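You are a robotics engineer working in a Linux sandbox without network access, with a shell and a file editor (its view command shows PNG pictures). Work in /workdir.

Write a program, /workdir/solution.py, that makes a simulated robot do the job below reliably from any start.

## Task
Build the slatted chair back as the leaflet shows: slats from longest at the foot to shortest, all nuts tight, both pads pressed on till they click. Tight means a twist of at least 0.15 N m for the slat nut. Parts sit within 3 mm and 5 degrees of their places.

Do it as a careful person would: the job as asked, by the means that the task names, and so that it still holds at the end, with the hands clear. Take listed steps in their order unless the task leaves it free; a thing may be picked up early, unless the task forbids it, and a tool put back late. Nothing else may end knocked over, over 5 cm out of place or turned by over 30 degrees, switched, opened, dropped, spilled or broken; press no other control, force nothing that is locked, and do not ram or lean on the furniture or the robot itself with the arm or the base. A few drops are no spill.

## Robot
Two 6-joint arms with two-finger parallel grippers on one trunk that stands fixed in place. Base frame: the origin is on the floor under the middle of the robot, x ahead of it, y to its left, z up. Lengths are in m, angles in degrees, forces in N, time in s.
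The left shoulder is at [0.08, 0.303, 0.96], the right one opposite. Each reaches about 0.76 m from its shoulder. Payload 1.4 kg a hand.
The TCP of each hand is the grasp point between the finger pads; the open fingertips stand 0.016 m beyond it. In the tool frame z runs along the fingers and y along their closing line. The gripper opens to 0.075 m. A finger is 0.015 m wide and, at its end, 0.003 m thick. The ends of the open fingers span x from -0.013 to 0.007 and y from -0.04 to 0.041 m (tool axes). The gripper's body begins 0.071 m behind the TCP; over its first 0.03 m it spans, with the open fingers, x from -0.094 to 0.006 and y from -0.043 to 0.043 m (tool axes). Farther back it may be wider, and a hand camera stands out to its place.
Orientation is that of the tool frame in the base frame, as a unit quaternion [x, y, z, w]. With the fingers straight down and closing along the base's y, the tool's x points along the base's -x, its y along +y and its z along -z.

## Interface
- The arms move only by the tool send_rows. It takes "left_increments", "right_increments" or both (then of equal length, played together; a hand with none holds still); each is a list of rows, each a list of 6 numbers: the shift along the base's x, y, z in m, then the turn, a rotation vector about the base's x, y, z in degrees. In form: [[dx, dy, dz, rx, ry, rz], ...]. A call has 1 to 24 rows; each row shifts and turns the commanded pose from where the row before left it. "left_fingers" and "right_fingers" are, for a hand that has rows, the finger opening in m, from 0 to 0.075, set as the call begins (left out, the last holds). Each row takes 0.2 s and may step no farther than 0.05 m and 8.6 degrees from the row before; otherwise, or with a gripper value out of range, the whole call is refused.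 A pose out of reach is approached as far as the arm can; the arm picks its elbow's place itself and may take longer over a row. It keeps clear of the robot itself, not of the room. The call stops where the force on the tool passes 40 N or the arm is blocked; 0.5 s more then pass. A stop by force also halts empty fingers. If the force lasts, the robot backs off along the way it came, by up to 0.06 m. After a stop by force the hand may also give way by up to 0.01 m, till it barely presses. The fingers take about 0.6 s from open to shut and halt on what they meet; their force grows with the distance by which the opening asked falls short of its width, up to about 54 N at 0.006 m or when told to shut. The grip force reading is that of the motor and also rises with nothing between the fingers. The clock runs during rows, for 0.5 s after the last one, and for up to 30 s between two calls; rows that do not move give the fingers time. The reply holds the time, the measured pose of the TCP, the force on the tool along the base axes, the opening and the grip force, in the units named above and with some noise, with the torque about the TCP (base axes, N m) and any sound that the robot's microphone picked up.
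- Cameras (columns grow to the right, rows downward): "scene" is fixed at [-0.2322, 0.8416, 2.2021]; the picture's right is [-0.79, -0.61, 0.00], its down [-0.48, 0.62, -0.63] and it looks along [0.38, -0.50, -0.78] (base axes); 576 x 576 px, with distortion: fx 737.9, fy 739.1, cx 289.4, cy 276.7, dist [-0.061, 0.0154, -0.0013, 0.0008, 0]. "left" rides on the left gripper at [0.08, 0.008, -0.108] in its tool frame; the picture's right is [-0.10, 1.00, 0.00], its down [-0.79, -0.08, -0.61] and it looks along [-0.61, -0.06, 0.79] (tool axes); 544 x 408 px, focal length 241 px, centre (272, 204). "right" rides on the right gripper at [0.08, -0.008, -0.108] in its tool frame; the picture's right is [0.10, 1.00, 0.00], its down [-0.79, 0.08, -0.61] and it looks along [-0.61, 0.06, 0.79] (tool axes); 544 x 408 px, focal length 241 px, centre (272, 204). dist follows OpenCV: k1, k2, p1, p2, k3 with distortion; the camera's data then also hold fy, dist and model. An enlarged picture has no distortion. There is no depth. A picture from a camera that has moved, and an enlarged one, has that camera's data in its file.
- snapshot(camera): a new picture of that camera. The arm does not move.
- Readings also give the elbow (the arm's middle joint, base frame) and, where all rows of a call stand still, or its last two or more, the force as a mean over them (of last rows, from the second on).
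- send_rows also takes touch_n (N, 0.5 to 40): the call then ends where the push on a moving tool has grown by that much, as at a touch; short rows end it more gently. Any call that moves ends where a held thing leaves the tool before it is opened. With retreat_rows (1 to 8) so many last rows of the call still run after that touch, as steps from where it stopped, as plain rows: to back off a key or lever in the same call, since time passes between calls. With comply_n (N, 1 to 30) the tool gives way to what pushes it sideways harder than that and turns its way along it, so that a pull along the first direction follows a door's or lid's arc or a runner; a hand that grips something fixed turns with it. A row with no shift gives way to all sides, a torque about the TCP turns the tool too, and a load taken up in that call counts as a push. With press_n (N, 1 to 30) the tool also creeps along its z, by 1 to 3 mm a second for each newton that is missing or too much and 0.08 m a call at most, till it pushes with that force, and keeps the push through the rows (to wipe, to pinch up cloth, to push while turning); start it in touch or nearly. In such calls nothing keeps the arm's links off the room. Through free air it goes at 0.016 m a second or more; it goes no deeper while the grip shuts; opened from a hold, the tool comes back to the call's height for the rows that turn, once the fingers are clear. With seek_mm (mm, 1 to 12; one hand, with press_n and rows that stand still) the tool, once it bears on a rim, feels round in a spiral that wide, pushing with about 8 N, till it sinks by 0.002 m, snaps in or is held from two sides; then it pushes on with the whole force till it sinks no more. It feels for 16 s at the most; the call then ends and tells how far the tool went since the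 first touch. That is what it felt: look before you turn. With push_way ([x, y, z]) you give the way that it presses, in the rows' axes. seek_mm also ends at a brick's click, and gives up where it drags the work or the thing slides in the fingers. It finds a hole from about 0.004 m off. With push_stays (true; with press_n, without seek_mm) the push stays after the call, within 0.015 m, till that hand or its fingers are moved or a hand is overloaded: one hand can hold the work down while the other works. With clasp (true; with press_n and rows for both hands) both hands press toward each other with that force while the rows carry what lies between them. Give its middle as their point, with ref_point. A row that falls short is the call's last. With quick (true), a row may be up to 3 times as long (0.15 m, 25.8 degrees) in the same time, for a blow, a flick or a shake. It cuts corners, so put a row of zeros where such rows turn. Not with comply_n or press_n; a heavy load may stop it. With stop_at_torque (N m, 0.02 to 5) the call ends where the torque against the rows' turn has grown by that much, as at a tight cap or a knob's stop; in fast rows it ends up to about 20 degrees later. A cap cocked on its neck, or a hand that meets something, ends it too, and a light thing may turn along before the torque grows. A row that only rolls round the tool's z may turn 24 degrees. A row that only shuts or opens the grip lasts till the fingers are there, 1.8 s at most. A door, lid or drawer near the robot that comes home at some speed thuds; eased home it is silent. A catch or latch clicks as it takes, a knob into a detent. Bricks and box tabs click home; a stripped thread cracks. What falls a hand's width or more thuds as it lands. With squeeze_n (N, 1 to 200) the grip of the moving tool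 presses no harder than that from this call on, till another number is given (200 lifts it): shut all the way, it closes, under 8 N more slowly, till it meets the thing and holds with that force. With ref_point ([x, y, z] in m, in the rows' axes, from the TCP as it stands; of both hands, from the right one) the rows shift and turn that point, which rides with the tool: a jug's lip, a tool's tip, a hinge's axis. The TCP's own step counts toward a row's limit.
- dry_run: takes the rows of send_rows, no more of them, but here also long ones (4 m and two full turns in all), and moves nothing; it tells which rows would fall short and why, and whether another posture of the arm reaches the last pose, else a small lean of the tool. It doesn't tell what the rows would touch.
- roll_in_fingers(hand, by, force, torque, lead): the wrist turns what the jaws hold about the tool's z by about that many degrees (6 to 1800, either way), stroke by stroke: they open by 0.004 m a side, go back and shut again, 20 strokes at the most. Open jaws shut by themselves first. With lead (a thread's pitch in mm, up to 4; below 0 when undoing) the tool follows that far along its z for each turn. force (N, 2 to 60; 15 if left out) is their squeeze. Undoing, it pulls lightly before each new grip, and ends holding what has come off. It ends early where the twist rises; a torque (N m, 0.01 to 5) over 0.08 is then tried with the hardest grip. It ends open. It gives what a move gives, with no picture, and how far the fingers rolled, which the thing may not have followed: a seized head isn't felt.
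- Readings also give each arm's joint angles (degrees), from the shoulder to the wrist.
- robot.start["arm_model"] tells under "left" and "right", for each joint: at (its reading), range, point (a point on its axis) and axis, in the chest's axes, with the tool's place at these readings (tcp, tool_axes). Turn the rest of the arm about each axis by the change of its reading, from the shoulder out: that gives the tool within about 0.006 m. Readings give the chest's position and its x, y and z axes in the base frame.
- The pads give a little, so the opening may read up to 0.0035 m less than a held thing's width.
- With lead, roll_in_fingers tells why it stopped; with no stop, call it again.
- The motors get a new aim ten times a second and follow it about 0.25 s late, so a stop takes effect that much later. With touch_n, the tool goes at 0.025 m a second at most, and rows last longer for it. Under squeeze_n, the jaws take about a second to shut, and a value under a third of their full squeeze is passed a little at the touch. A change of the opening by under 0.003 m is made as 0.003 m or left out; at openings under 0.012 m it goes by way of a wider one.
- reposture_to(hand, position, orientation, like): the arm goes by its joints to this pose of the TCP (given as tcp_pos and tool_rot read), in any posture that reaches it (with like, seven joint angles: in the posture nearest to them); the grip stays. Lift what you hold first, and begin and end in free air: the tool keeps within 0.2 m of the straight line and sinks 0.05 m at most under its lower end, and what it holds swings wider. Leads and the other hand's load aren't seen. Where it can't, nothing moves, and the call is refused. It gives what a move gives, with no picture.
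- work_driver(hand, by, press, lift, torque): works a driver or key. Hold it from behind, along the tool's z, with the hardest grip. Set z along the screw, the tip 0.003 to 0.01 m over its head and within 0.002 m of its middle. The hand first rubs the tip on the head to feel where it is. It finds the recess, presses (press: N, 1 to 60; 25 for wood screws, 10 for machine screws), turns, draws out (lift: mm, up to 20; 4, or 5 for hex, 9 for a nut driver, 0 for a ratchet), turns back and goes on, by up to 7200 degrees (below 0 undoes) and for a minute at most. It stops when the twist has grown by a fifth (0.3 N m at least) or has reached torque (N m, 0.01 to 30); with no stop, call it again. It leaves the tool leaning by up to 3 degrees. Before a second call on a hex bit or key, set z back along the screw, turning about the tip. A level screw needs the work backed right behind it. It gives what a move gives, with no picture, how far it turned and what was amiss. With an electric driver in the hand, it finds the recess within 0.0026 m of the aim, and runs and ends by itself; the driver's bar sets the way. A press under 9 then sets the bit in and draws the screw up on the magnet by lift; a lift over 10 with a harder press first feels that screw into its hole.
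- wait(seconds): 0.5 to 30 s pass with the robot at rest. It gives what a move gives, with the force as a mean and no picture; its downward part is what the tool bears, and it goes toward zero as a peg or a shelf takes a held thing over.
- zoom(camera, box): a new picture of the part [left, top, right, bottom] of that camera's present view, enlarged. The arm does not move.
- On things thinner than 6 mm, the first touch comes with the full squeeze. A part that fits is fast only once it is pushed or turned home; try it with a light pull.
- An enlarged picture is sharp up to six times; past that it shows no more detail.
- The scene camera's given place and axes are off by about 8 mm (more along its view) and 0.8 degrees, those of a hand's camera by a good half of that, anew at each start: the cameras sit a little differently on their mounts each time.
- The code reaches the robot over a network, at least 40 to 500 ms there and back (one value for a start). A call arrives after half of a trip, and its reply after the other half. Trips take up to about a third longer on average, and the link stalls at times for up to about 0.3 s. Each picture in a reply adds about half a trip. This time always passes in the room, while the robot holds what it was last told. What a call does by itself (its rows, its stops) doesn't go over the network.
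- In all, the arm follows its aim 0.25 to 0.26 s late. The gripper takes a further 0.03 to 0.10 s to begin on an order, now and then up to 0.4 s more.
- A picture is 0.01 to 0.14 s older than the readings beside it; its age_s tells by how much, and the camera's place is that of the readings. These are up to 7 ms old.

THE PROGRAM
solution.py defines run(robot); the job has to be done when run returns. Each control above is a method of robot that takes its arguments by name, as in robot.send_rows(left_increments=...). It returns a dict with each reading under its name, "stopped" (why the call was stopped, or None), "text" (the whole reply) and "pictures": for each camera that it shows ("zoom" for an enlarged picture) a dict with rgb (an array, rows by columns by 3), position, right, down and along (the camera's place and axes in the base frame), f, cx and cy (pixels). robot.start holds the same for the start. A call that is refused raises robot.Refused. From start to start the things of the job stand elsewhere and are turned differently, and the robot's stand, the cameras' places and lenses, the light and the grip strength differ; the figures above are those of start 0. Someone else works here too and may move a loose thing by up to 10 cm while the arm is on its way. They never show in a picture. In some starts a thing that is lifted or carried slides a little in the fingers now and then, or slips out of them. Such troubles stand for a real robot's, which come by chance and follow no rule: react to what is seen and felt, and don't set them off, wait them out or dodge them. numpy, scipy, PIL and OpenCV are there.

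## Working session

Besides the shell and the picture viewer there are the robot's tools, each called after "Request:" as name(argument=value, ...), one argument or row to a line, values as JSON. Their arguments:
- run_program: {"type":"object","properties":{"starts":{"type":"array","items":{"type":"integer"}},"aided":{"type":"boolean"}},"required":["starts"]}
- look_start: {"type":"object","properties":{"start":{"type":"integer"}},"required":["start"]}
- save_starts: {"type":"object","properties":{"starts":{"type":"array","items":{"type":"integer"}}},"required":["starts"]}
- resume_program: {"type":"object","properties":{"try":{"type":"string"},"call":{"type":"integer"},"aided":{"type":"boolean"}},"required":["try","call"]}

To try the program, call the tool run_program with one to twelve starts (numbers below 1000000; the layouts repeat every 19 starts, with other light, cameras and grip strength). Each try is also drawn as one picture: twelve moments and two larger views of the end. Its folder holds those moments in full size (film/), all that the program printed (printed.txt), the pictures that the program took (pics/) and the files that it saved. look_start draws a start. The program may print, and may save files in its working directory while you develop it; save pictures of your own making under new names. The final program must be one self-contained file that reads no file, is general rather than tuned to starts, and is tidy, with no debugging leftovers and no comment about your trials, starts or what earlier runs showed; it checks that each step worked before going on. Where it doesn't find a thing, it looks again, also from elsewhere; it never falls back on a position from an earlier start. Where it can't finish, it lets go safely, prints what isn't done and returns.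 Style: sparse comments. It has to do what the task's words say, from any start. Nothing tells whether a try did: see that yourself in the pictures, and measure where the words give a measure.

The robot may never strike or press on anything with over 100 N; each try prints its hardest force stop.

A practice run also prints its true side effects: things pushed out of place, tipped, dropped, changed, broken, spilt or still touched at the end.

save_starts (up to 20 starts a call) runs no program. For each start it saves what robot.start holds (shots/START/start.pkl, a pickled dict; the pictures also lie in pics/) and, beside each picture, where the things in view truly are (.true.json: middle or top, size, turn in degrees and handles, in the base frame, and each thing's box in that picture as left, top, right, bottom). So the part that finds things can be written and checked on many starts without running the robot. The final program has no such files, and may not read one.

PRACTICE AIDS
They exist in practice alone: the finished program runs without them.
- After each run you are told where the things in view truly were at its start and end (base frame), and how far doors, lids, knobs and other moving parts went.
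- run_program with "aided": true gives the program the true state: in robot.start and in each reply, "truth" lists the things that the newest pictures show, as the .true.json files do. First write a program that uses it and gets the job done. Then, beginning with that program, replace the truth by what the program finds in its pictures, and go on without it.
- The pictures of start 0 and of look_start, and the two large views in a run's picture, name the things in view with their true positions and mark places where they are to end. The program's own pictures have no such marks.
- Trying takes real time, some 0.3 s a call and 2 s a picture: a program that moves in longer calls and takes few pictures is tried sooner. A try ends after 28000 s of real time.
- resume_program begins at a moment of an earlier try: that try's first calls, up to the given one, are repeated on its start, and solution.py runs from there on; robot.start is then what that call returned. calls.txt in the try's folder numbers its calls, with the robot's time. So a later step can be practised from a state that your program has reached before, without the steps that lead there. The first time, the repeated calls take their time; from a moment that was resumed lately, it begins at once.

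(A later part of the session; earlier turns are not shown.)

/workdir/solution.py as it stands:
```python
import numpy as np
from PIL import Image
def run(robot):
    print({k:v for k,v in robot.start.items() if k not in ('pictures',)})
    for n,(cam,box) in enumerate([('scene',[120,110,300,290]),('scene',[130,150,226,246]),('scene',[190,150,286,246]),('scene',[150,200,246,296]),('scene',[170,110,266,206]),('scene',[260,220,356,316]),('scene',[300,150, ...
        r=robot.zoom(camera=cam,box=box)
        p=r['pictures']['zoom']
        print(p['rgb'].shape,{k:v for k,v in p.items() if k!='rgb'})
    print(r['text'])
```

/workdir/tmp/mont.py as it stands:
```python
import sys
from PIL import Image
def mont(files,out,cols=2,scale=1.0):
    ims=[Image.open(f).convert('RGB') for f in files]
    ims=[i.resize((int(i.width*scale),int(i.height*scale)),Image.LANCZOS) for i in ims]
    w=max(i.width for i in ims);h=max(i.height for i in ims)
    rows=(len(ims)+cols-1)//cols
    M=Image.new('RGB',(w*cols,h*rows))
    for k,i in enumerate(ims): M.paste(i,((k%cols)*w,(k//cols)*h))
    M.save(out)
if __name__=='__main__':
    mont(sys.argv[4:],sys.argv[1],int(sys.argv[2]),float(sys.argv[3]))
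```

View /workdir/tmp/a.png

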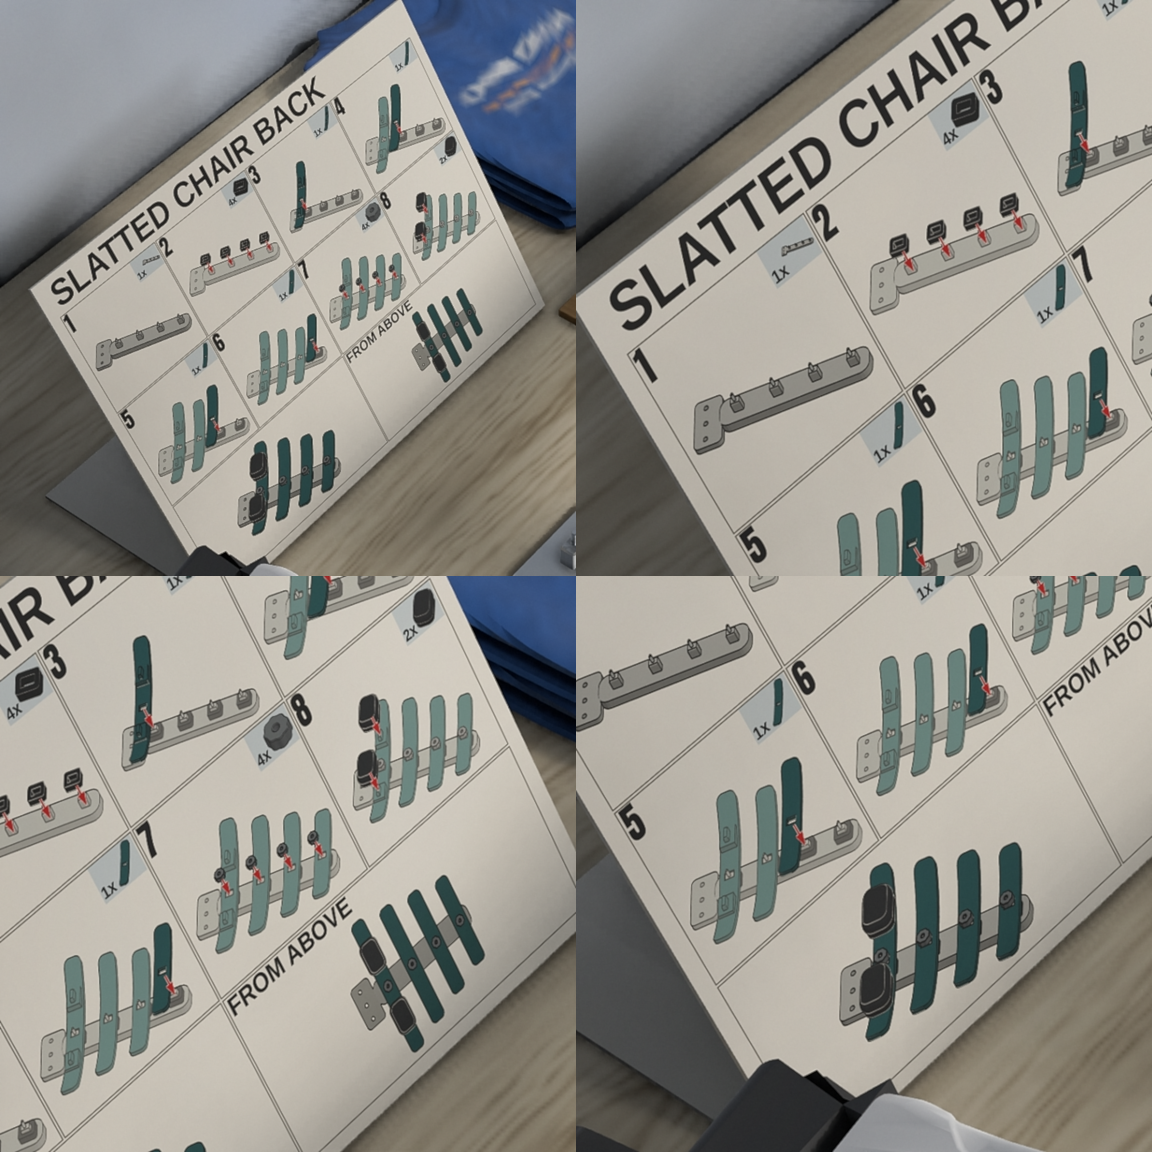

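View /workdir/tmp/b.png

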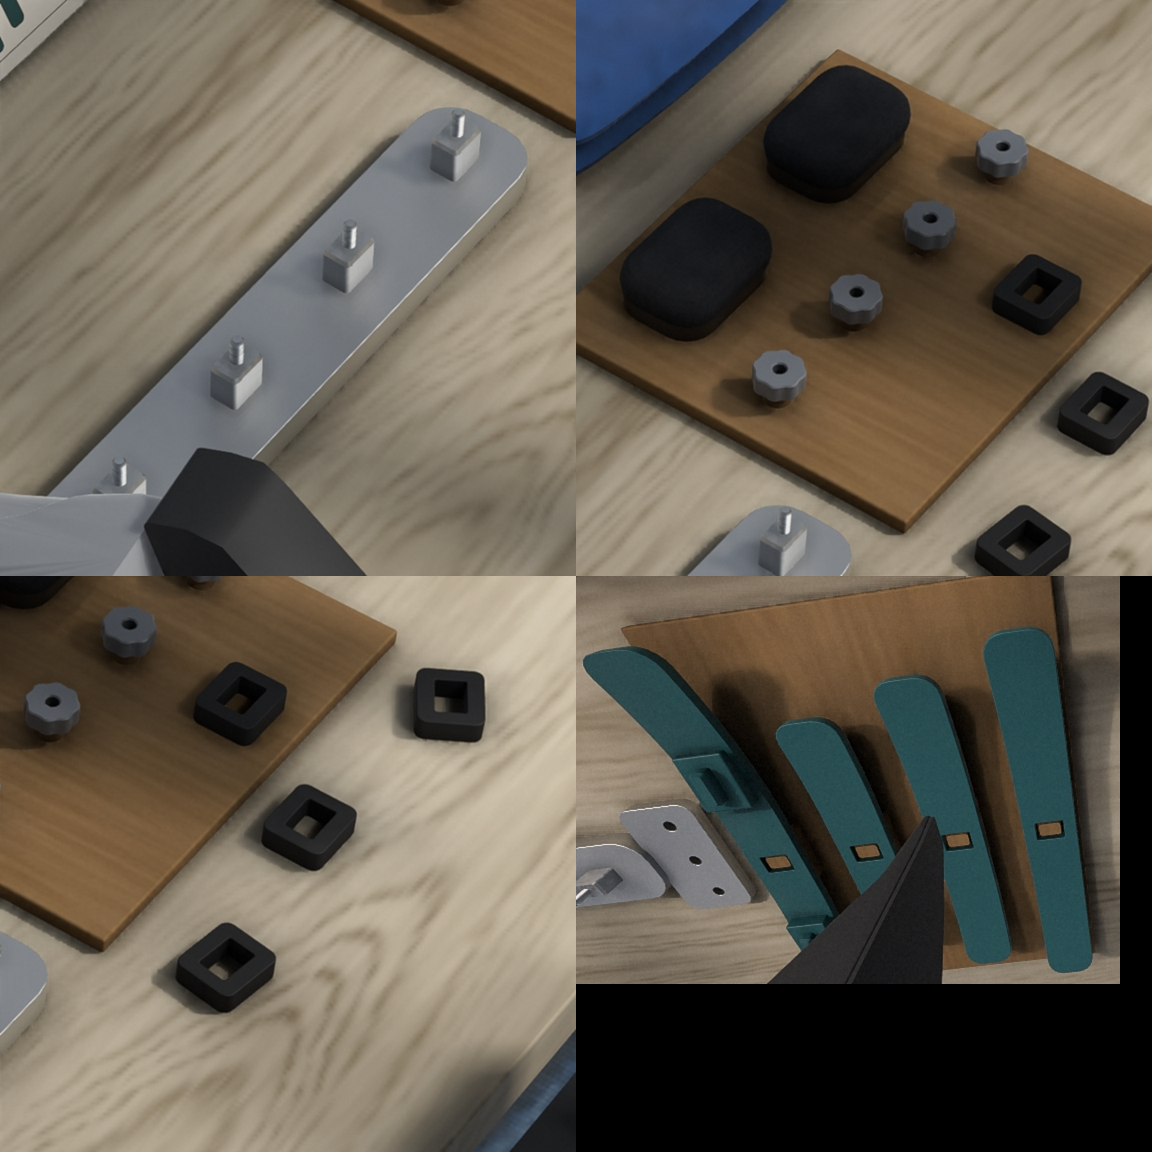

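```bash
cd /workdir; python3 - <<'EOF'
import json,pickle,numpy as np
for s in range(19):
    T={}
    st=pickle.load(open(f'shots/{s}/start.pkl','rb'))
    th=json.load(open(f'shots/{s}/pics/000_scene.true.json'))['things']
    print('==',s,'L',st['left_tcp_pos'],'R',st['right_tcp_pos'],'chest',st['chest position'],'cam',st['pictures']['scene']['position'],st['pictures']['scene']['f'])
    print('  '+'; '.join(f"{t['name'].replace('rubber ','').replace('backrest ','').replace('lumbar ','')} {t['centre'][0]:.3f},{t['centre'][1]:.3f},{t['centre'][2]:.3f},{t['yaw']:.0f}" for t in th))
    if s<19: print('  sizes',{t['name']:t['size'] for t in th if t['name'] in('backrest spine','extra long slat','slat board')})
EOF
python3 tmp/mont.py tmp/a.png 4 0.7 $(for i in 1 2 3 4 5 6 7 8 9 10 11 12; do echo shots/$i/pics/000_scene.png; done)
```

```text
== 0 L [0.3146, 0.3519, 0.9553] R [0.1916, -0.6247, 0.9596] chest [0.0001, 0.0002, 0.9599] cam [-0.2322  0.8416  2.2021] 737.9
  spine 0.431,-0.107,0.764,-90; buffer 0.367,-0.435,0.746,-90; extra long slat 0.431,0.128,0.778,-90; buffer 0.357,-0.541,0.746,-58; long slat 0.431,0.338,0.774,-90; buffer 0.431,-0.474,0.755,-90; medium slat 0.431,0.268,0.772,-90; buffer 0.350,-0.339,0.746,82; short slat 0.431,0.198,0.769,-90; slat nut 0.494,-0.346,0.762,-90; slat nut 0.494,-0.410,0.762,-90; slat nut 0.494,-0.474,0.762,-90; slat nut 0.494,-0.538,0.762,-90; pad 0.568,-0.382,0.763,0; pad 0.568,-0.502,0.763,0; slat board 0.431,0.233,0.753,-90
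  sizes {'backrest spine': [0.363, 0.1, 0.049], 'extra long slat': [0.04, 0.32, 0.033], 'slat board': [0.256, 0.33, 0.027]}
== 1 L [0.268, 0.0498, 0.9831] R [0.3061, -0.2991, 0.979] chest [-0.0, 0.0, 0.9601] cam [0.0675 0.1599 1.8245] 514.9
  spine 0.325,0.001,0.764,-92; buffer 0.233,-0.436,0.746,-80; extra long slat 0.325,0.234,0.778,-90; buffer 0.239,-0.327,0.746,45; long slat 0.325,0.444,0.774,-90; buffer 0.340,-0.405,0.755,-128; medium slat 0.325,0.374,0.772,-90; buffer 0.227,-0.218,0.746,89; short slat 0.325,0.304,0.769,-90; slat nut 0.388,-0.240,0.762,-90; slat nut 0.388,-0.304,0.762,-90; slat nut 0.388,-0.368,0.762,-90; slat nut 0.380,-0.458,0.756,-121; pad 0.462,-0.276,0.763,0; pad 0.462,-0.396,0.763,0; buffer board 0.400,-0.336,0.751,-90
  sizes {'backrest spine': [0.363, 0.1, 0.049], 'extra long slat': [0.04, 0.32, 0.033]}
== 2 L [0.2785, 0.44, 0.9565] R [0.2435, -0.4848, 0.9559] chest [-0.0002, 0.0001, 0.9602] cam [-0.2802  1.0888  2.1188] 737.9
  spine 0.466,0.069,0.764,-90; buffer 0.381,-0.166,0.746,170; extra long slat 0.466,0.304,0.778,-90; buffer 0.379,-0.327,0.746,-31; long slat 0.466,0.514,0.774,-90; buffer 0.437,-0.223,0.755,-124; medium slat 0.466,0.444,0.772,-90; buffer 0.466,-0.361,0.755,-90; short slat 0.466,0.374,0.769,-90; slat nut 0.529,-0.169,0.762,-90; slat nut 0.529,-0.233,0.762,-90; slat nut 0.529,-0.297,0.762,-90; slat nut 0.506,-0.401,0.749,179; pad 0.615,-0.197,0.763,27; pad 0.603,-0.325,0.763,0; slat board 0.466,0.409,0.753,-90
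  sizes {'backrest spine': [0.363, 0.1, 0.049], 'extra long slat': [0.04, 0.32, 0.033], 'slat board': [0.256, 0.33, 0.027]}
== 3 L [0.3036, 0.3862, 0.9562] R [0.199, -0.5227, 1.0075] chest [-0.0, -0.0001, 0.9598] cam [-0.222   0.987   2.0834] 737.9
  spine 0.466,-0.072,0.764,-90; buffer 0.371,-0.496,0.746,73; extra long slat 0.466,0.163,0.778,-90; buffer 0.367,-0.345,0.746,179; long slat 0.466,0.373,0.774,-90; buffer 0.395,-0.429,0.746,131; medium slat 0.466,0.303,0.772,-90; buffer 0.466,-0.503,0.755,-90; short slat 0.466,0.233,0.769,-90; slat nut 0.529,-0.311,0.762,-90; slat nut 0.529,-0.375,0.762,-90; slat nut 0.529,-0.439,0.762,-90; slat nut 0.529,-0.503,0.762,-90; pad 0.603,-0.347,0.763,0; pad 0.603,-0.467,0.763,0; slat board 0.466,0.268,0.753,-90
  sizes {'backrest spine': [0.363, 0.1, 0.049], 'extra long slat': [0.04, 0.32, 0.033], 'slat board': [0.256, 0.33, 0.027]}
== 4 L [0.2667, 0.0619, 0.9585] R [0.2258, -0.5003, 1.0029] chest [0.0001, -0.0002, 0.96] cam [-0.4899  0.8562  2.1985] 737.9
  spine 0.360,0.034,0.764,-90; buffer 0.309,-0.245,0.751,125; extra long slat 0.360,0.269,0.778,-90; buffer 0.283,-0.310,0.746,104; long slat 0.360,0.479,0.774,-90; buffer 0.273,-0.183,0.746,-9; medium slat 0.360,0.409,0.772,-90; buffer 0.298,-0.395,0.746,-17; short slat 0.360,0.339,0.769,-90; slat nut 0.423,-0.205,0.762,-90; slat nut 0.423,-0.269,0.762,-90; slat nut 0.423,-0.333,0.762,-90; slat nut 0.390,-0.421,0.756,-102; pad 0.497,-0.241,0.763,0; pad 0.497,-0.361,0.763,0; slat board 0.360,0.374,0.753,-90
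  sizes {'backrest spine': [0.363, 0.1, 0.049], 'extra long slat': [0.04, 0.32, 0.033], 'slat board': [0.256, 0.33, 0.027]}
== 5 L [0.311, 0.1153, 0.9579] R [0.2525, -0.4744, 1.0077] chest [-0.0001, -0.0002, 0.9599] cam [ 0.0493 -0.4034  1.7183] 522.0
  spine 0.464,0.070,0.764,-94; buffer 0.388,-0.152,0.746,-86; extra long slat 0.466,0.304,0.778,-90; buffer 0.466,-0.233,0.755,-90; long slat 0.466,0.514,0.774,-90; buffer 0.478,-0.330,0.755,88; medium slat 0.466,0.444,0.772,-90; buffer 0.367,-0.216,0.746,-134; short slat 0.466,0.374,0.769,-90; slat nut 0.529,-0.169,0.762,-90; slat nut 0.529,-0.233,0.762,-90; slat nut 0.529,-0.297,0.762,-90; slat nut 0.529,-0.361,0.762,-90; pad 0.603,-0.205,0.763,0; pad 0.603,-0.325,0.763,0; slat board 0.466,0.409,0.753,-90
  sizes {'backrest spine': [0.363, 0.1, 0.049], 'extra long slat': [0.04, 0.32, 0.033], 'slat board': [0.256, 0.33, 0.027]}
== 6 L [0.2827, 0.4263, 0.9542] R [0.2358, -0.4958, 0.9561] chest [0.0001, -0.0001, 0.96] cam [0.1072 0.914  1.8289] 715.2
  spine 0.501,0.034,0.764,-90; buffer 0.412,-0.188,0.746,66; extra long slat 0.501,0.269,0.778,-90; buffer 0.404,-0.373,0.746,85; long slat 0.501,0.479,0.774,-90; buffer 0.442,-0.312,0.746,-38; medium slat 0.501,0.409,0.772,-90; buffer 0.501,-0.397,0.755,-90; short slat 0.501,0.339,0.769,-90; slat nut 0.564,-0.205,0.762,-90; slat nut 0.564,-0.269,0.762,-90; slat nut 0.564,-0.333,0.762,-90; slat nut 0.564,-0.397,0.762,-90; pad 0.638,-0.241,0.763,0; pad 0.638,-0.361,0.763,0; slat board 0.501,0.374,0.753,-90
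  sizes {'backrest spine': [0.363, 0.1, 0.049], 'extra long slat': [0.04, 0.32, 0.033], 'slat board': [0.256, 0.33, 0.027]}
== 7 L [0.3127, 0.1209, 0.9825] R [0.2962, -0.1507, 1.0152] chest [-0.0001, 0.0001, 0.96] cam [-0.0145  0.1699  1.8066] 507.1
  spine 0.358,0.110,0.764,-94; buffer 0.360,-0.216,0.755,-167; extra long slat 0.360,0.340,0.778,-90; buffer 0.266,-0.237,0.746,-170; long slat 0.360,0.550,0.774,-90; buffer 0.300,-0.166,0.746,155; medium slat 0.360,0.480,0.772,-90; buffer 0.360,-0.326,0.755,-90; short slat 0.360,0.410,0.769,-90; slat nut 0.423,-0.134,0.762,-90; slat nut 0.406,-0.185,0.756,-141; slat nut 0.423,-0.262,0.762,-90; slat nut 0.423,-0.326,0.762,-90; pad 0.497,-0.170,0.763,0; pad 0.497,-0.290,0.763,0; buffer board 0.435,-0.230,0.751,-90
  sizes {'backrest spine': [0.363, 0.1, 0.049], 'extra long slat': [0.04, 0.32, 0.033]}
== 8 L [0.2665, 0.0598, 0.9597] R [0.2803, -0.5683, 0.9593] chest [-0.0, 0.0, 0.9599] cam [ 0.1225 -0.229   1.8486] 582.9
  spine 0.466,-0.001,0.764,-90; buffer 0.384,-0.369,0.746,-140; extra long slat 0.466,0.234,0.778,-90; buffer 0.387,-0.224,0.746,-52; long slat 0.466,0.444,0.774,-90; buffer 0.367,-0.302,0.746,42; medium slat 0.466,0.374,0.772,-90; buffer 0.405,-0.436,0.746,47; short slat 0.466,0.304,0.769,-90; slat nut 0.529,-0.240,0.762,-90; slat nut 0.529,-0.304,0.762,-90; slat nut 0.529,-0.368,0.762,-90; slat nut 0.529,-0.432,0.762,-90; pad 0.603,-0.276,0.763,0; pad 0.603,-0.396,0.763,0; slat board 0.466,0.339,0.753,-90
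  sizes {'backrest spine': [0.363, 0.1, 0.049], 'extra long slat': [0.04, 0.32, 0.033], 'slat board': [0.256, 0.33, 0.027]}
== 9 L [0.2954, 0.154, 0.9983] R [0.3071, -0.1233, 0.958] chest [0.0, 0.0001, 0.9599] cam [0.0271 0.2611 1.7904] 469.3
  spine 0.360,0.105,0.764,-90; buffer 0.279,-0.117,0.746,-47; extra long slat 0.360,0.340,0.778,-90; buffer 0.269,-0.180,0.746,-32; long slat 0.360,0.550,0.774,-90; buffer 0.358,-0.328,0.755,25; medium slat 0.360,0.480,0.772,-90; buffer 0.285,-0.280,0.746,167; short slat 0.360,0.410,0.769,-90; slat nut 0.422,-0.143,0.762,-87; slat nut 0.426,-0.206,0.762,-87; slat nut 0.430,-0.270,0.762,-87; slat nut 0.434,-0.334,0.762,-87; pad 0.498,-0.174,0.763,3; pad 0.505,-0.294,0.763,3; buffer board 0.440,-0.238,0.751,-87
  sizes {'backrest spine': [0.363, 0.1, 0.049], 'extra long slat': [0.04, 0.32, 0.033]}
== 10 L [0.2701, 0.0402, 0.9599] R [0.2326, -0.6, 0.9595] chest [0.0001, -0.0002, 0.9599] cam [-0.45   -1.0318  1.3234] 706.7
  spine 0.431,-0.037,0.764,-90; buffer 0.394,-0.295,0.753,170; extra long slat 0.431,0.198,0.778,-90; buffer 0.337,-0.470,0.746,-31; long slat 0.431,0.408,0.774,-90; buffer 0.393,-0.394,0.753,-48; medium slat 0.431,0.338,0.772,-90; buffer 0.336,-0.322,0.746,-50; short slat 0.431,0.268,0.769,-90; slat nut 0.494,-0.275,0.762,-90; slat nut 0.494,-0.339,0.762,-90; slat nut 0.494,-0.403,0.762,-90; slat nut 0.494,-0.467,0.762,-90; pad 0.568,-0.311,0.763,0; pad 0.568,-0.431,0.763,0; slat board 0.431,0.303,0.753,-90
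  sizes {'backrest spine': [0.363, 0.1, 0.049], 'extra long slat': [0.04, 0.32, 0.033], 'slat board': [0.256, 0.33, 0.027]}
== 11 L [0.2781, 0.4387, 0.9551] R [0.2414, -0.4859, 0.9566] chest [-0.0001, 0.0, 0.9602] cam [-0.3547  0.8558  2.2381] 737.9
  spine 0.466,0.069,0.764,-90; buffer 0.376,-0.217,0.746,-149; extra long slat 0.466,0.304,0.778,-90; buffer 0.496,-0.348,0.755,95; long slat 0.466,0.514,0.774,-90; buffer 0.411,-0.279,0.746,-144; medium slat 0.466,0.444,0.772,-90; buffer 0.374,-0.341,0.746,-107; short slat 0.466,0.374,0.769,-90; slat nut 0.529,-0.169,0.762,-90; slat nut 0.529,-0.233,0.762,-90; slat nut 0.529,-0.297,0.762,-90; slat nut 0.458,-0.408,0.752,132; pad 0.603,-0.205,0.763,0; pad 0.603,-0.325,0.763,0; slat board 0.466,0.409,0.753,-90
  sizes {'backrest spine': [0.363, 0.1, 0.049], 'extra long slat': [0.04, 0.32, 0.033], 'slat board': [0.256, 0.33, 0.027]}
== 12 L [0.2716, 0.0204, 0.9609] R [0.1889, -0.5303, 0.9597] chest [0.0002, -0.0, 0.9601] cam [-0.2669  0.8618  2.1741] 737.9
  spine 0.395,-0.072,0.764,-90; buffer 0.312,-0.371,0.746,12; extra long slat 0.395,0.163,0.778,-90; buffer 0.346,-0.312,0.746,100; long slat 0.395,0.373,0.774,-90; buffer 0.352,-0.433,0.752,17; medium slat 0.395,0.303,0.772,-90; buffer 0.395,-0.503,0.755,-90; short slat 0.395,0.233,0.769,-90; slat nut 0.458,-0.311,0.762,-90; slat nut 0.458,-0.375,0.762,-90; slat nut 0.458,-0.439,0.762,-90; slat nut 0.458,-0.503,0.762,-90; pad 0.532,-0.347,0.763,0; pad 0.532,-0.467,0.763,0; slat board 0.395,0.268,0.753,-90
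  sizes {'backrest spine': [0.363, 0.1, 0.049], 'extra long slat': [0.04, 0.32, 0.033], 'slat board': [0.256, 0.33, 0.027]}
== 13 L [0.2689, 0.0481, 0.9589] R [0.3674, -0.228, 0.9579] chest [-0.0001, -0.0, 0.96] cam [0.0866 0.8239 1.2164] 604.5
  spine 0.395,-0.001,0.764,-90; buffer 0.301,-0.223,0.746,164; extra long slat 0.395,0.234,0.778,-90; buffer 0.356,-0.290,0.753,132; long slat 0.395,0.444,0.774,-90; buffer 0.297,-0.422,0.746,150; medium slat 0.395,0.374,0.772,-90; buffer 0.348,-0.355,0.751,-66; short slat 0.395,0.304,0.769,-90; slat nut 0.458,-0.240,0.762,-90; slat nut 0.458,-0.304,0.762,-90; slat nut 0.458,-0.368,0.762,-90; slat nut 0.458,-0.432,0.762,-90; pad 0.532,-0.276,0.763,0; pad 0.532,-0.396,0.763,0; buffer board 0.470,-0.336,0.751,-90
  sizes {'backrest spine': [0.363, 0.1, 0.049], 'extra long slat': [0.04, 0.32, 0.033]}
== 14 L [0.3087, 0.1264, 1.0076] R [0.2628, -0.458, 0.9948] chest [0.0002, 0.0002, 0.9601] cam [0.1178 0.2901 1.8585] 474.0
  spine 0.428,0.103,0.764,-88; buffer 0.373,-0.228,0.746,125; extra long slat 0.431,0.340,0.778,-90; buffer 0.419,-0.187,0.755,-44; long slat 0.431,0.550,0.774,-90; buffer 0.373,-0.132,0.746,-49; medium slat 0.431,0.480,0.772,-90; buffer 0.349,-0.322,0.746,16; short slat 0.431,0.410,0.769,-90; slat nut 0.494,-0.134,0.762,-90; slat nut 0.494,-0.198,0.762,-90; slat nut 0.494,-0.262,0.762,-90; slat nut 0.494,-0.326,0.762,-90; pad 0.588,-0.138,0.763,-138; pad 0.568,-0.290,0.763,0; buffer board 0.506,-0.230,0.751,-90
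  sizes {'backrest spine': [0.363, 0.1, 0.049], 'extra long slat': [0.04, 0.32, 0.033]}
== 15 L [0.2967, 0.4058, 0.9553] R [0.3122, -0.2884, 1.0066] chest [0.0, -0.0001, 0.9602] cam [-0.1515  0.8334  2.3046] 737.9
  spine 0.394,-0.003,0.764,-91; buffer 0.304,-0.240,0.746,46; extra long slat 0.395,0.234,0.778,-90; buffer 0.362,-0.318,0.754,87; long slat 0.395,0.444,0.774,-90; buffer 0.305,-0.377,0.746,-165; medium slat 0.395,0.374,0.772,-90; buffer 0.339,-0.435,0.746,100; short slat 0.395,0.304,0.769,-90; slat nut 0.458,-0.240,0.762,-90; slat nut 0.458,-0.304,0.762,-90; slat nut 0.458,-0.368,0.762,-90; slat nut 0.438,-0.468,0.751,125; pad 0.532,-0.276,0.763,0; pad 0.532,-0.396,0.763,0; slat board 0.395,0.339,0.753,-90
  sizes {'backrest spine': [0.363, 0.1, 0.049], 'extra long slat': [0.04, 0.32, 0.033], 'slat board': [0.256, 0.33, 0.027]}
== 16 L [0.3084, 0.1223, 1.0033] R [0.2484, -0.4808, 0.9897] chest [0.0, 0.0, 0.96] cam [-0.3262  0.8678  2.2514] 737.9
  spine 0.466,0.069,0.764,-90; buffer 0.368,-0.223,0.746,-120; extra long slat 0.466,0.304,0.778,-90; buffer 0.384,-0.315,0.746,93; long slat 0.466,0.514,0.774,-90; buffer 0.477,-0.196,0.755,38; medium slat 0.466,0.444,0.772,-90; buffer 0.446,-0.346,0.755,52; short slat 0.466,0.374,0.769,-90; slat nut 0.529,-0.169,0.762,-90; slat nut 0.529,-0.233,0.762,-90; slat nut 0.529,-0.297,0.762,-90; slat nut 0.529,-0.361,0.762,-90; pad 0.603,-0.205,0.763,0; pad 0.603,-0.325,0.763,0; slat board 0.466,0.409,0.753,-90
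  sizes {'backrest spine': [0.363, 0.1, 0.049], 'extra long slat': [0.04, 0.32, 0.033], 'slat board': [0.256, 0.33, 0.027]}
== 17 L [0.2643, 0.0591, 0.9604] R [0.3614, -0.2419, 0.958] chest [-0.0, 0.0001, 0.9601] cam [-0.1716 -0.8195  2.2597] 737.9
  spine 0.431,-0.037,0.764,-90; buffer 0.383,-0.370,0.751,-39; extra long slat 0.431,0.198,0.778,-90; buffer 0.373,-0.286,0.746,-142; long slat 0.431,0.408,0.774,-90; buffer 0.352,-0.438,0.746,54; medium slat 0.431,0.338,0.772,-90; buffer 0.431,-0.467,0.755,-90; short slat 0.431,0.268,0.769,-90; slat nut 0.494,-0.275,0.762,-90; slat nut 0.494,-0.339,0.762,-90; slat nut 0.494,-0.403,0.762,-90; slat nut 0.494,-0.467,0.762,-90; pad 0.568,-0.311,0.763,0; pad 0.568,-0.431,0.763,0; buffer board 0.506,-0.371,0.751,-90
  sizes {'backrest spine': [0.363, 0.1, 0.049], 'extra long slat': [0.04, 0.32, 0.033]}
== 18 L [0.3217, 0.0807, 0.9604] R [0.2263, -0.5045, 0.9556] chest [0.0, 0.0001, 0.96] cam [ 0.21   -0.6795  1.6076] 624.9
  spine 0.466,-0.001,0.764,-90; buffer 0.366,-0.258,0.746,112; extra long slat 0.466,0.234,0.778,-90; buffer 0.449,-0.279,0.755,180; long slat 0.466,0.444,0.774,-90; buffer 0.385,-0.365,0.746,61; medium slat 0.466,0.374,0.772,-90; buffer 0.460,-0.393,0.755,135; short slat 0.466,0.304,0.769,-90; slat nut 0.529,-0.240,0.762,-90; slat nut 0.529,-0.304,0.762,-90; slat nut 0.515,-0.358,0.757,72; slat nut 0.485,-0.455,0.756,89; pad 0.603,-0.276,0.763,0; pad 0.603,-0.396,0.763,0; slat board 0.466,0.339,0.753,-90
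  sizes {'backrest spine': [0.363, 0.1, 0.049], 'extra long slat': [0.04, 0.32, 0.033], 'slat board': [0.256, 0.33, 0.027]}
```

View /workdir/tmp/a.png

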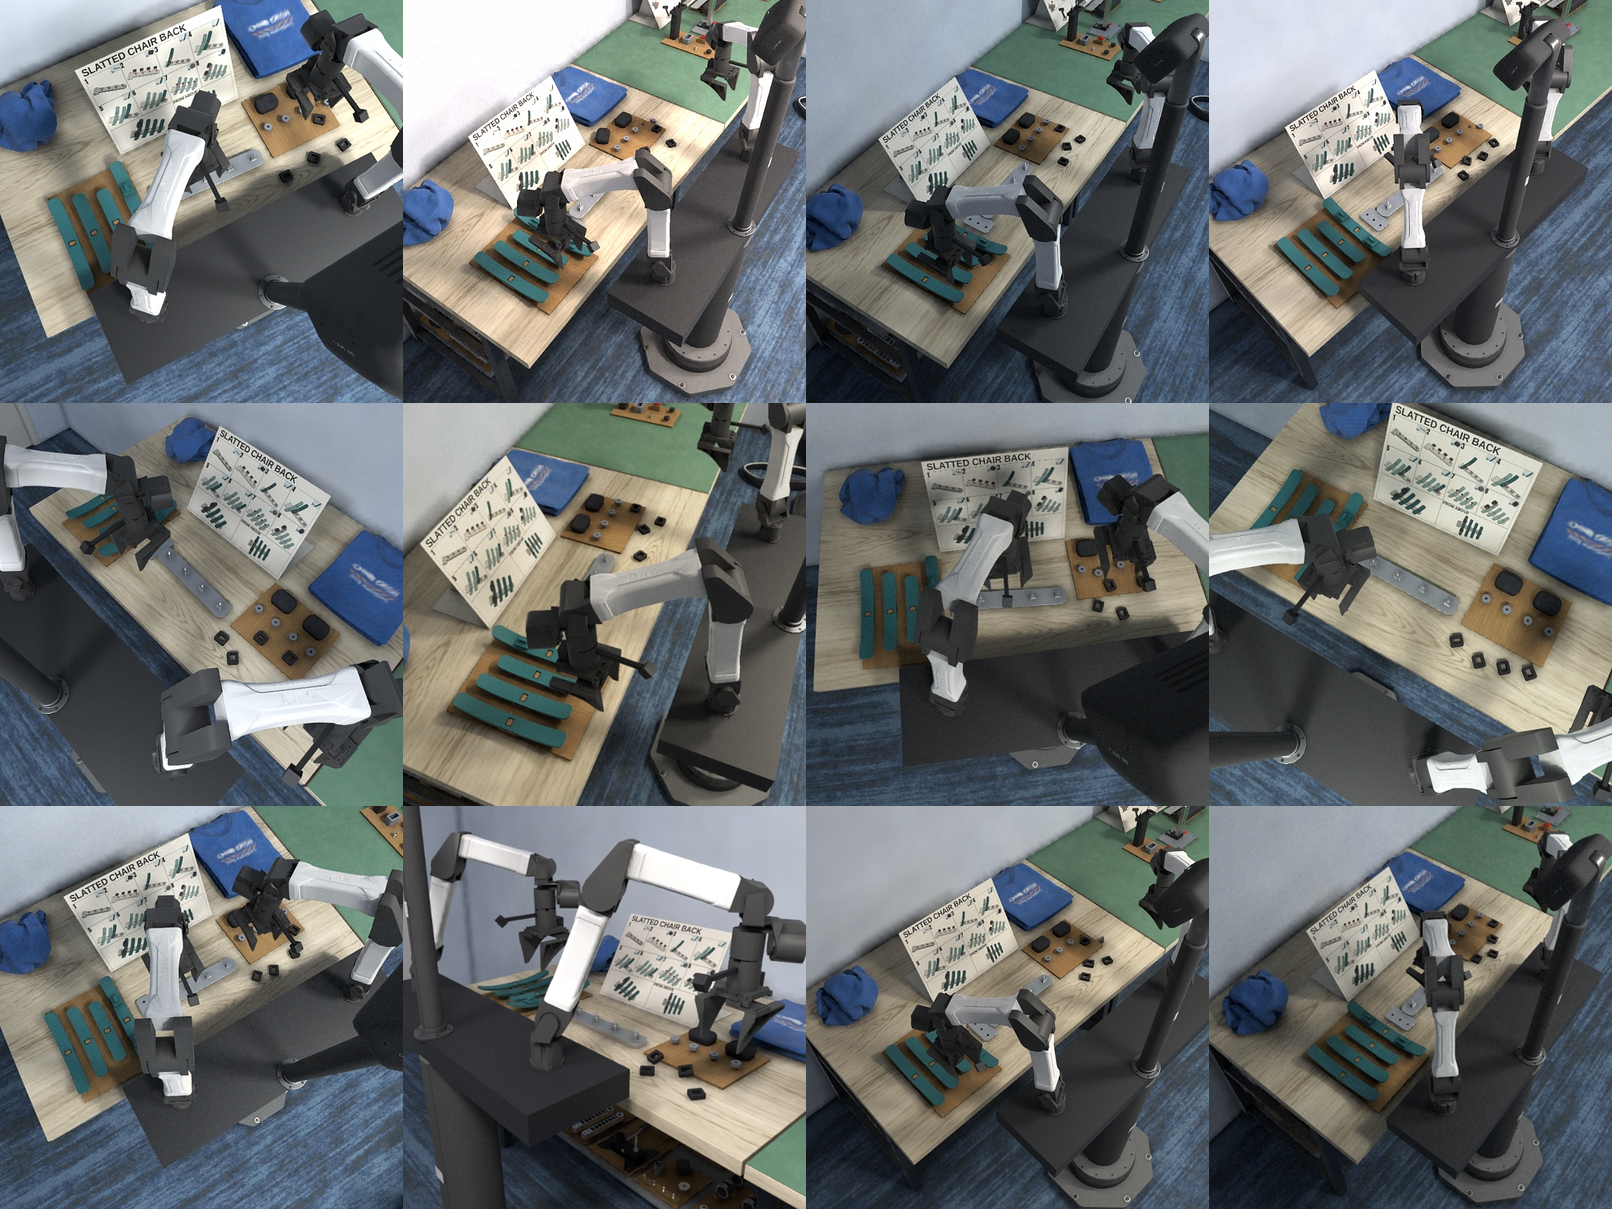

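```bash
cd /workdir; mkdir -p dev; cat > dev/rec.py <<'EOF'
import pickle, time as _time
class Rec:
    """development recorder: logs every call"""
    def __init__(s, robot):
        s._r=robot; s.start=robot.start; s.Refused=robot.Refused; s.log=[('start',{},robot.start)]; s.n=0
        s._f=open('log.pkl','wb'); pickle.dump(s.log[0],s._f)
    def __getattr__(s,name):
        fn=getattr(s._r,name)
        def call(**k):
            r=fn(**k); s.n+=1
            pickle.dump((name,k,r),s._f); s._f.flush()
            return r
        return call
EOF
cat > dev/e1.py <<'EOF'
import numpy as np
from scipy.spatial.transform import Rotation as Rot
def down(yaw=0,tilt=0):
    return Rot.from_euler('z',yaw,degrees=True)*Rot.from_euler('y',180-tilt,degrees=True)
class H:
    def __init__(s,robot): s.r=robot; s.last=robot.start
    def pose(s,h): return np.array(s.last[h+'_tcp_pos']),Rot.from_quat(s.last[h+'_tool_rot'])
    def rows(s,h,rows,**k):
        s.last=s.r.send_rows(**{h+'_increments':[list(map(float,x)) for x in rows]},**k); return s.last
    def go(s,h,p,R,**k):
        p0,R0=s.pose(h); d=np.array(p)-p0; w=(R*R0.inv()).as_rotvec(degrees=True)
        n=int(max(np.linalg.norm(d)/0.03,np.linalg.norm(w)/7))+1
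        while n>0:
            m=min(n,24)
            if 'st' not in locals(): st=np.r_[d,w]/n
            s.rows(h,[st]*m,**k); n-=m
        p1,R1=s.pose(h)
        print(h,'go',np.round(p,4),'err',np.round((p1-p)*1000,1),np.round((R1*R.inv()).as_rotvec(degrees=True),1),s.last['stopped'],s.last[h+'_ft_force'],s.last[h+'_joint angles'],round(s.last['time'],1))
def run(robot):
    robot=Rec(robot); h=H(robot)
    r=h.rows('left',[[0]*6]); print(r['text'], r.keys(), r.get('pictures',{}).keys())
    for i in range(2):
        r=h.rows('left',[[0]*6]); print(r['left_tcp_pos'],r['time'])
    for d in ([.001,0,0],[0,.001,0],[0,0,.001],[-.001,0,0],[0,-.001,0],[0,0,-.001]):
        for i in range(8):
            r=h.rows('left',[[2*x for x in d]+[0,0,0]]); print(d,r['left_tcp_pos'],r['left_ft_force'],r['left_joint angles'],r['time'])
    def shots(hand,boxes):
        robot.snapshot(camera=hand)
        for b in boxes: robot.zoom(camera=hand,box=b)
    C=[204,153,340,255]; M=[136,102,408,306]
    h.go('left',[0.431,0.128,0.83],down()); shots('left',[M,C])
    h.go('left',[0.431,0.128,0.84],down(-90)); shots('left',[M,C])
    h.go('left',[0.37,0.128,0.82],down(-90)); shots('left',[M,C])
    h.go('left',[0.37,0.3,0.90],down(0)); shots('left',[])
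    h.go('right',[0.431,-0.474,0.80],down(0)); shots('right',[M,C])
    h.go('right',[0.494,-0.41,0.80],down(0)); shots('right',[M,C])
    h.go('right',[0.568,-0.382,0.81],down(0)); shots('right',[M,C])
    h.go('right',[0.431,-0.17,0.82],down(0)); shots('right',[M,C])
    h.go('right',[0.431,-0.17,0.82],down(90)); shots('right',[M,C])
    h.go('right',[0.431,-0.05,0.83],down(0),right_fingers=0.0); shots('right',[M,C])
    print(h.last['text'])
EOF
cat dev/rec.py dev/e1.py > solution.py
```

```text
(no output)
```

Request:
run_program(
  starts=[0],
  aided=true,
)

```text
start 0: the program ran to its end; ended at 102 s after 89 calls; force stops 0; side effects: none; picture: runs/003_start0/film.png
truly, at the start (base frame, m): backrest spine middle [0.431, -0.107, 0.764], turned -90.0 degrees; rubber buffer middle [0.367, -0.435, 0.746], turned -90.0 degrees; extra long slat middle [0.431, 0.128, 0.778], turned -90.0 degrees; rubber buffer middle [0.357, -0.541, 0.746], turned -58.0 degrees; long slat middle [0.431, 0.338, 0.774], turned -90.0 degrees; rubber buffer middle [0.431, -0.474, 0.755], turned -90.0 degrees; medium slat middle [0.431, 0.268, 0.772], turned -90.0 degrees; rubber buffer middle [0.35, -0.339, 0.746], turned 82.0 degrees; short slat middle [0.431, 0.198, 0.769], turned -90.0 degrees; slat nut middle [0.494, -0.346, 0.762], turned -90.0 degrees; slat nut middle [0.494, -0.41, 0.762], turned -90.0 degrees; slat nut middle [0.494, -0.474, 0.762], turned -90.0 degrees; slat nut middle [0.494, -0.538, 0.762], turned -90.0 degrees; lumbar pad middle [0.568, -0.382, 0.763], turned 0.0 degrees; lumbar pad middle [0.568, -0.502, 0.763], turned 0.0 degrees; slat board middle [0.431, 0.233, 0.753], turned -90.0 degrees
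truly, at the end (base frame, m): backrest spine middle [0.431, -0.107, 0.764], turned -90.0 degrees; rubber buffer middle [0.367, -0.435, 0.746], turned -90.0 degrees; extra long slat middle [0.431, 0.128, 0.778], turned -90.0 degrees; long slat middle [0.431, 0.338, 0.774], turned -90.0 degrees; medium slat middle [0.431, 0.268, 0.772], turned -90.0 degrees; rubber buffer middle [0.35, -0.339, 0.746], turned 82.0 degrees; short slat middle [0.431, 0.198, 0.769], turned -90.0 degrees; slat nut middle [0.494, -0.346, 0.762], turned -90.0 degrees; slat nut middle [0.494, -0.41, 0.762], turned -90.0 degrees; lumbar pad middle [0.568, -0.382, 0.763], turned 0.0 degrees; slat board middle [0.431, 0.233, 0.753], turned -90.0 degrees; backrest leaflet middle [0.721, -0.107, 0.873], turned -90.0 degrees; buffer board middle [0.506, -0.442, 0.751], turned -90.0 degrees
72.8, 90.4, -9.6] 53.6
[0, 0, -0.001] [0.3155, 0.354, 0.9593] [1.5, 0.7, 1.2] [-10.0, 8.5, 0.0, 100.4, 72.4, 90.4, -9.6] 54.8
[0, 0, -0.001] [0.3151, 0.3537, 0.9572] [1.9, 1.0, -0.2] [-10.0, 8.5, 0.0, 100.9, 72.0, 90.4, -9.6] 55.9
[0, 0, -0.001] [0.3155, 0.3538, 0.956] [1.8, 0.7, 0.7] [-10.0, 8.5, 0.0, 101.2, 71.7, 90.4, -9.6] 57.0
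left go [0.431 0.128 0.83 ] err [-4.  -0.7  3. ] [-0.3 -0.6 -0.8] None [-2.7, 0.9, 0.1] [22.9, 43.9, 0.0, 77.5, 58.0, 89.9, 22.0] 59.9
left go [0.431 0.128 0.84 ] err [ -1.8   1.2 -12.9] [0.6 1.1 3.1] None [2.1, -1.6, -0.1] [30.0, 42.3, 0.0, 81.9, 56.9, 89.9, -56.9] 65.3
left go [0.37  0.128 0.82 ] err [-1.4  2.7  3.9] [ 0.5  0.8 -2.6] None [1.7, -1.0, -0.6] [34.8, 31.3, 0.0, 101.4, 48.4, 90.0, -57.8] 68.5
left go [0.37 0.3  0.9 ] err [ 3.5 -5.6 -6. ] [ 2.1  0.7 -1.3] None [0.0, 0.6, -1.5] [2.0, 22.0, 0.0, 98.2, 60.6, 92.0, 0.8] 74.1
right go [ 0.431 -0.474  0.8  ] err [-2.8  1.6  3.9] [0.2 0.  1. ] None [-2.2, 1.5, 0.3] [-22.7, 47.1, 0.0, 78.9, 54.1, 89.7, -23.8] 77.8
right go [ 0.494 -0.41   0.8  ] err [ 8.2 -1.8  1.4] [-0.1 -1.9 -0.1] None [-1.7, 1.4, -0.3] [-13.1, 58.3, 0.0, 58.2, 61.6, 89.6, -12.9] 81.4
right go [ 0.568 -0.382  0.81 ] err [-19.3 -14.4  -2.6] [-0.3 -3.3 -0.3] None [-1.7, 1.2, -0.1] [-10.4, 76.6, 0.0, 20.6, 79.5, 89.7, -10.0] 84.6
right go [ 0.431 -0.17   0.82 ] err [-17.4  -0.5 -13.7] [-0.6  5.5  0.6] None [2.1, 1.7, -0.9] [17.7, 46.1, 0.0, 81.5, 57.8, 88.9, 17.1] 89.2
right go [ 0.431 -0.17   0.82 ] err [-2.6 -1.9  0.7] [ 0.2  2.1 -3.5] None [2.5, 0.7, -0.4] [24.4, 39.2, 0.0, 88.8, 53.8, 88.9, -62.1] 94.6
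right go [ 0.431 -0.05   0.83 ] err [ 4.9  3.6 13.4] [-0.  -1.7  3.4] None [-4.4, -2.7, -1.0] [31.7, 54.6, 0.0, 55.6, 68.4, 90.9, 28.2] 100.0
time: 100.0
left_tcp_pos: [0.374, 0.2946, 0.8967]
left_tool_rot: [0.002, 1.0, 0.018, -0.004]
left_ft_force: [0.6, -1.0, -0.3]
left_torque: [-0.02, 0.01, 0.01]
left_gripper_width: 0.075
left_gripper_force: 0.1
left_joint angles: [1.9, 21.7, 0.0, 97.9, 60.9, 92.1, 1.6]
left_elbow: [0.178, 0.2962, 1.2052]
right_tcp_pos: [0.4359, -0.0464, 0.8434]
right_tool_rot: [-0.03, 0.999, 0.0, 0.015]
right_ft_force: [-4.4, -2.7, -1.0]
right_torque: [0.04, -0.01, 0.03]
right_gripper_width: 0.0
right_gripper_force: 38.6
right_joint angles: [31.7, 54.6, 0.0, 55.6, 68.4, 90.9, 28.2]
right_elbow: [0.2599, -0.176, 1.1131]
right joints allow a turn about the tool's z of: [90.0, -150.0]
chest position: [0.0001, 0.0002, 0.9599]
chest axes: [[1.0, 0.0, 0.0], [0.0, 1.0, 0.0], [0.0, 0.0, 1.0]]
```

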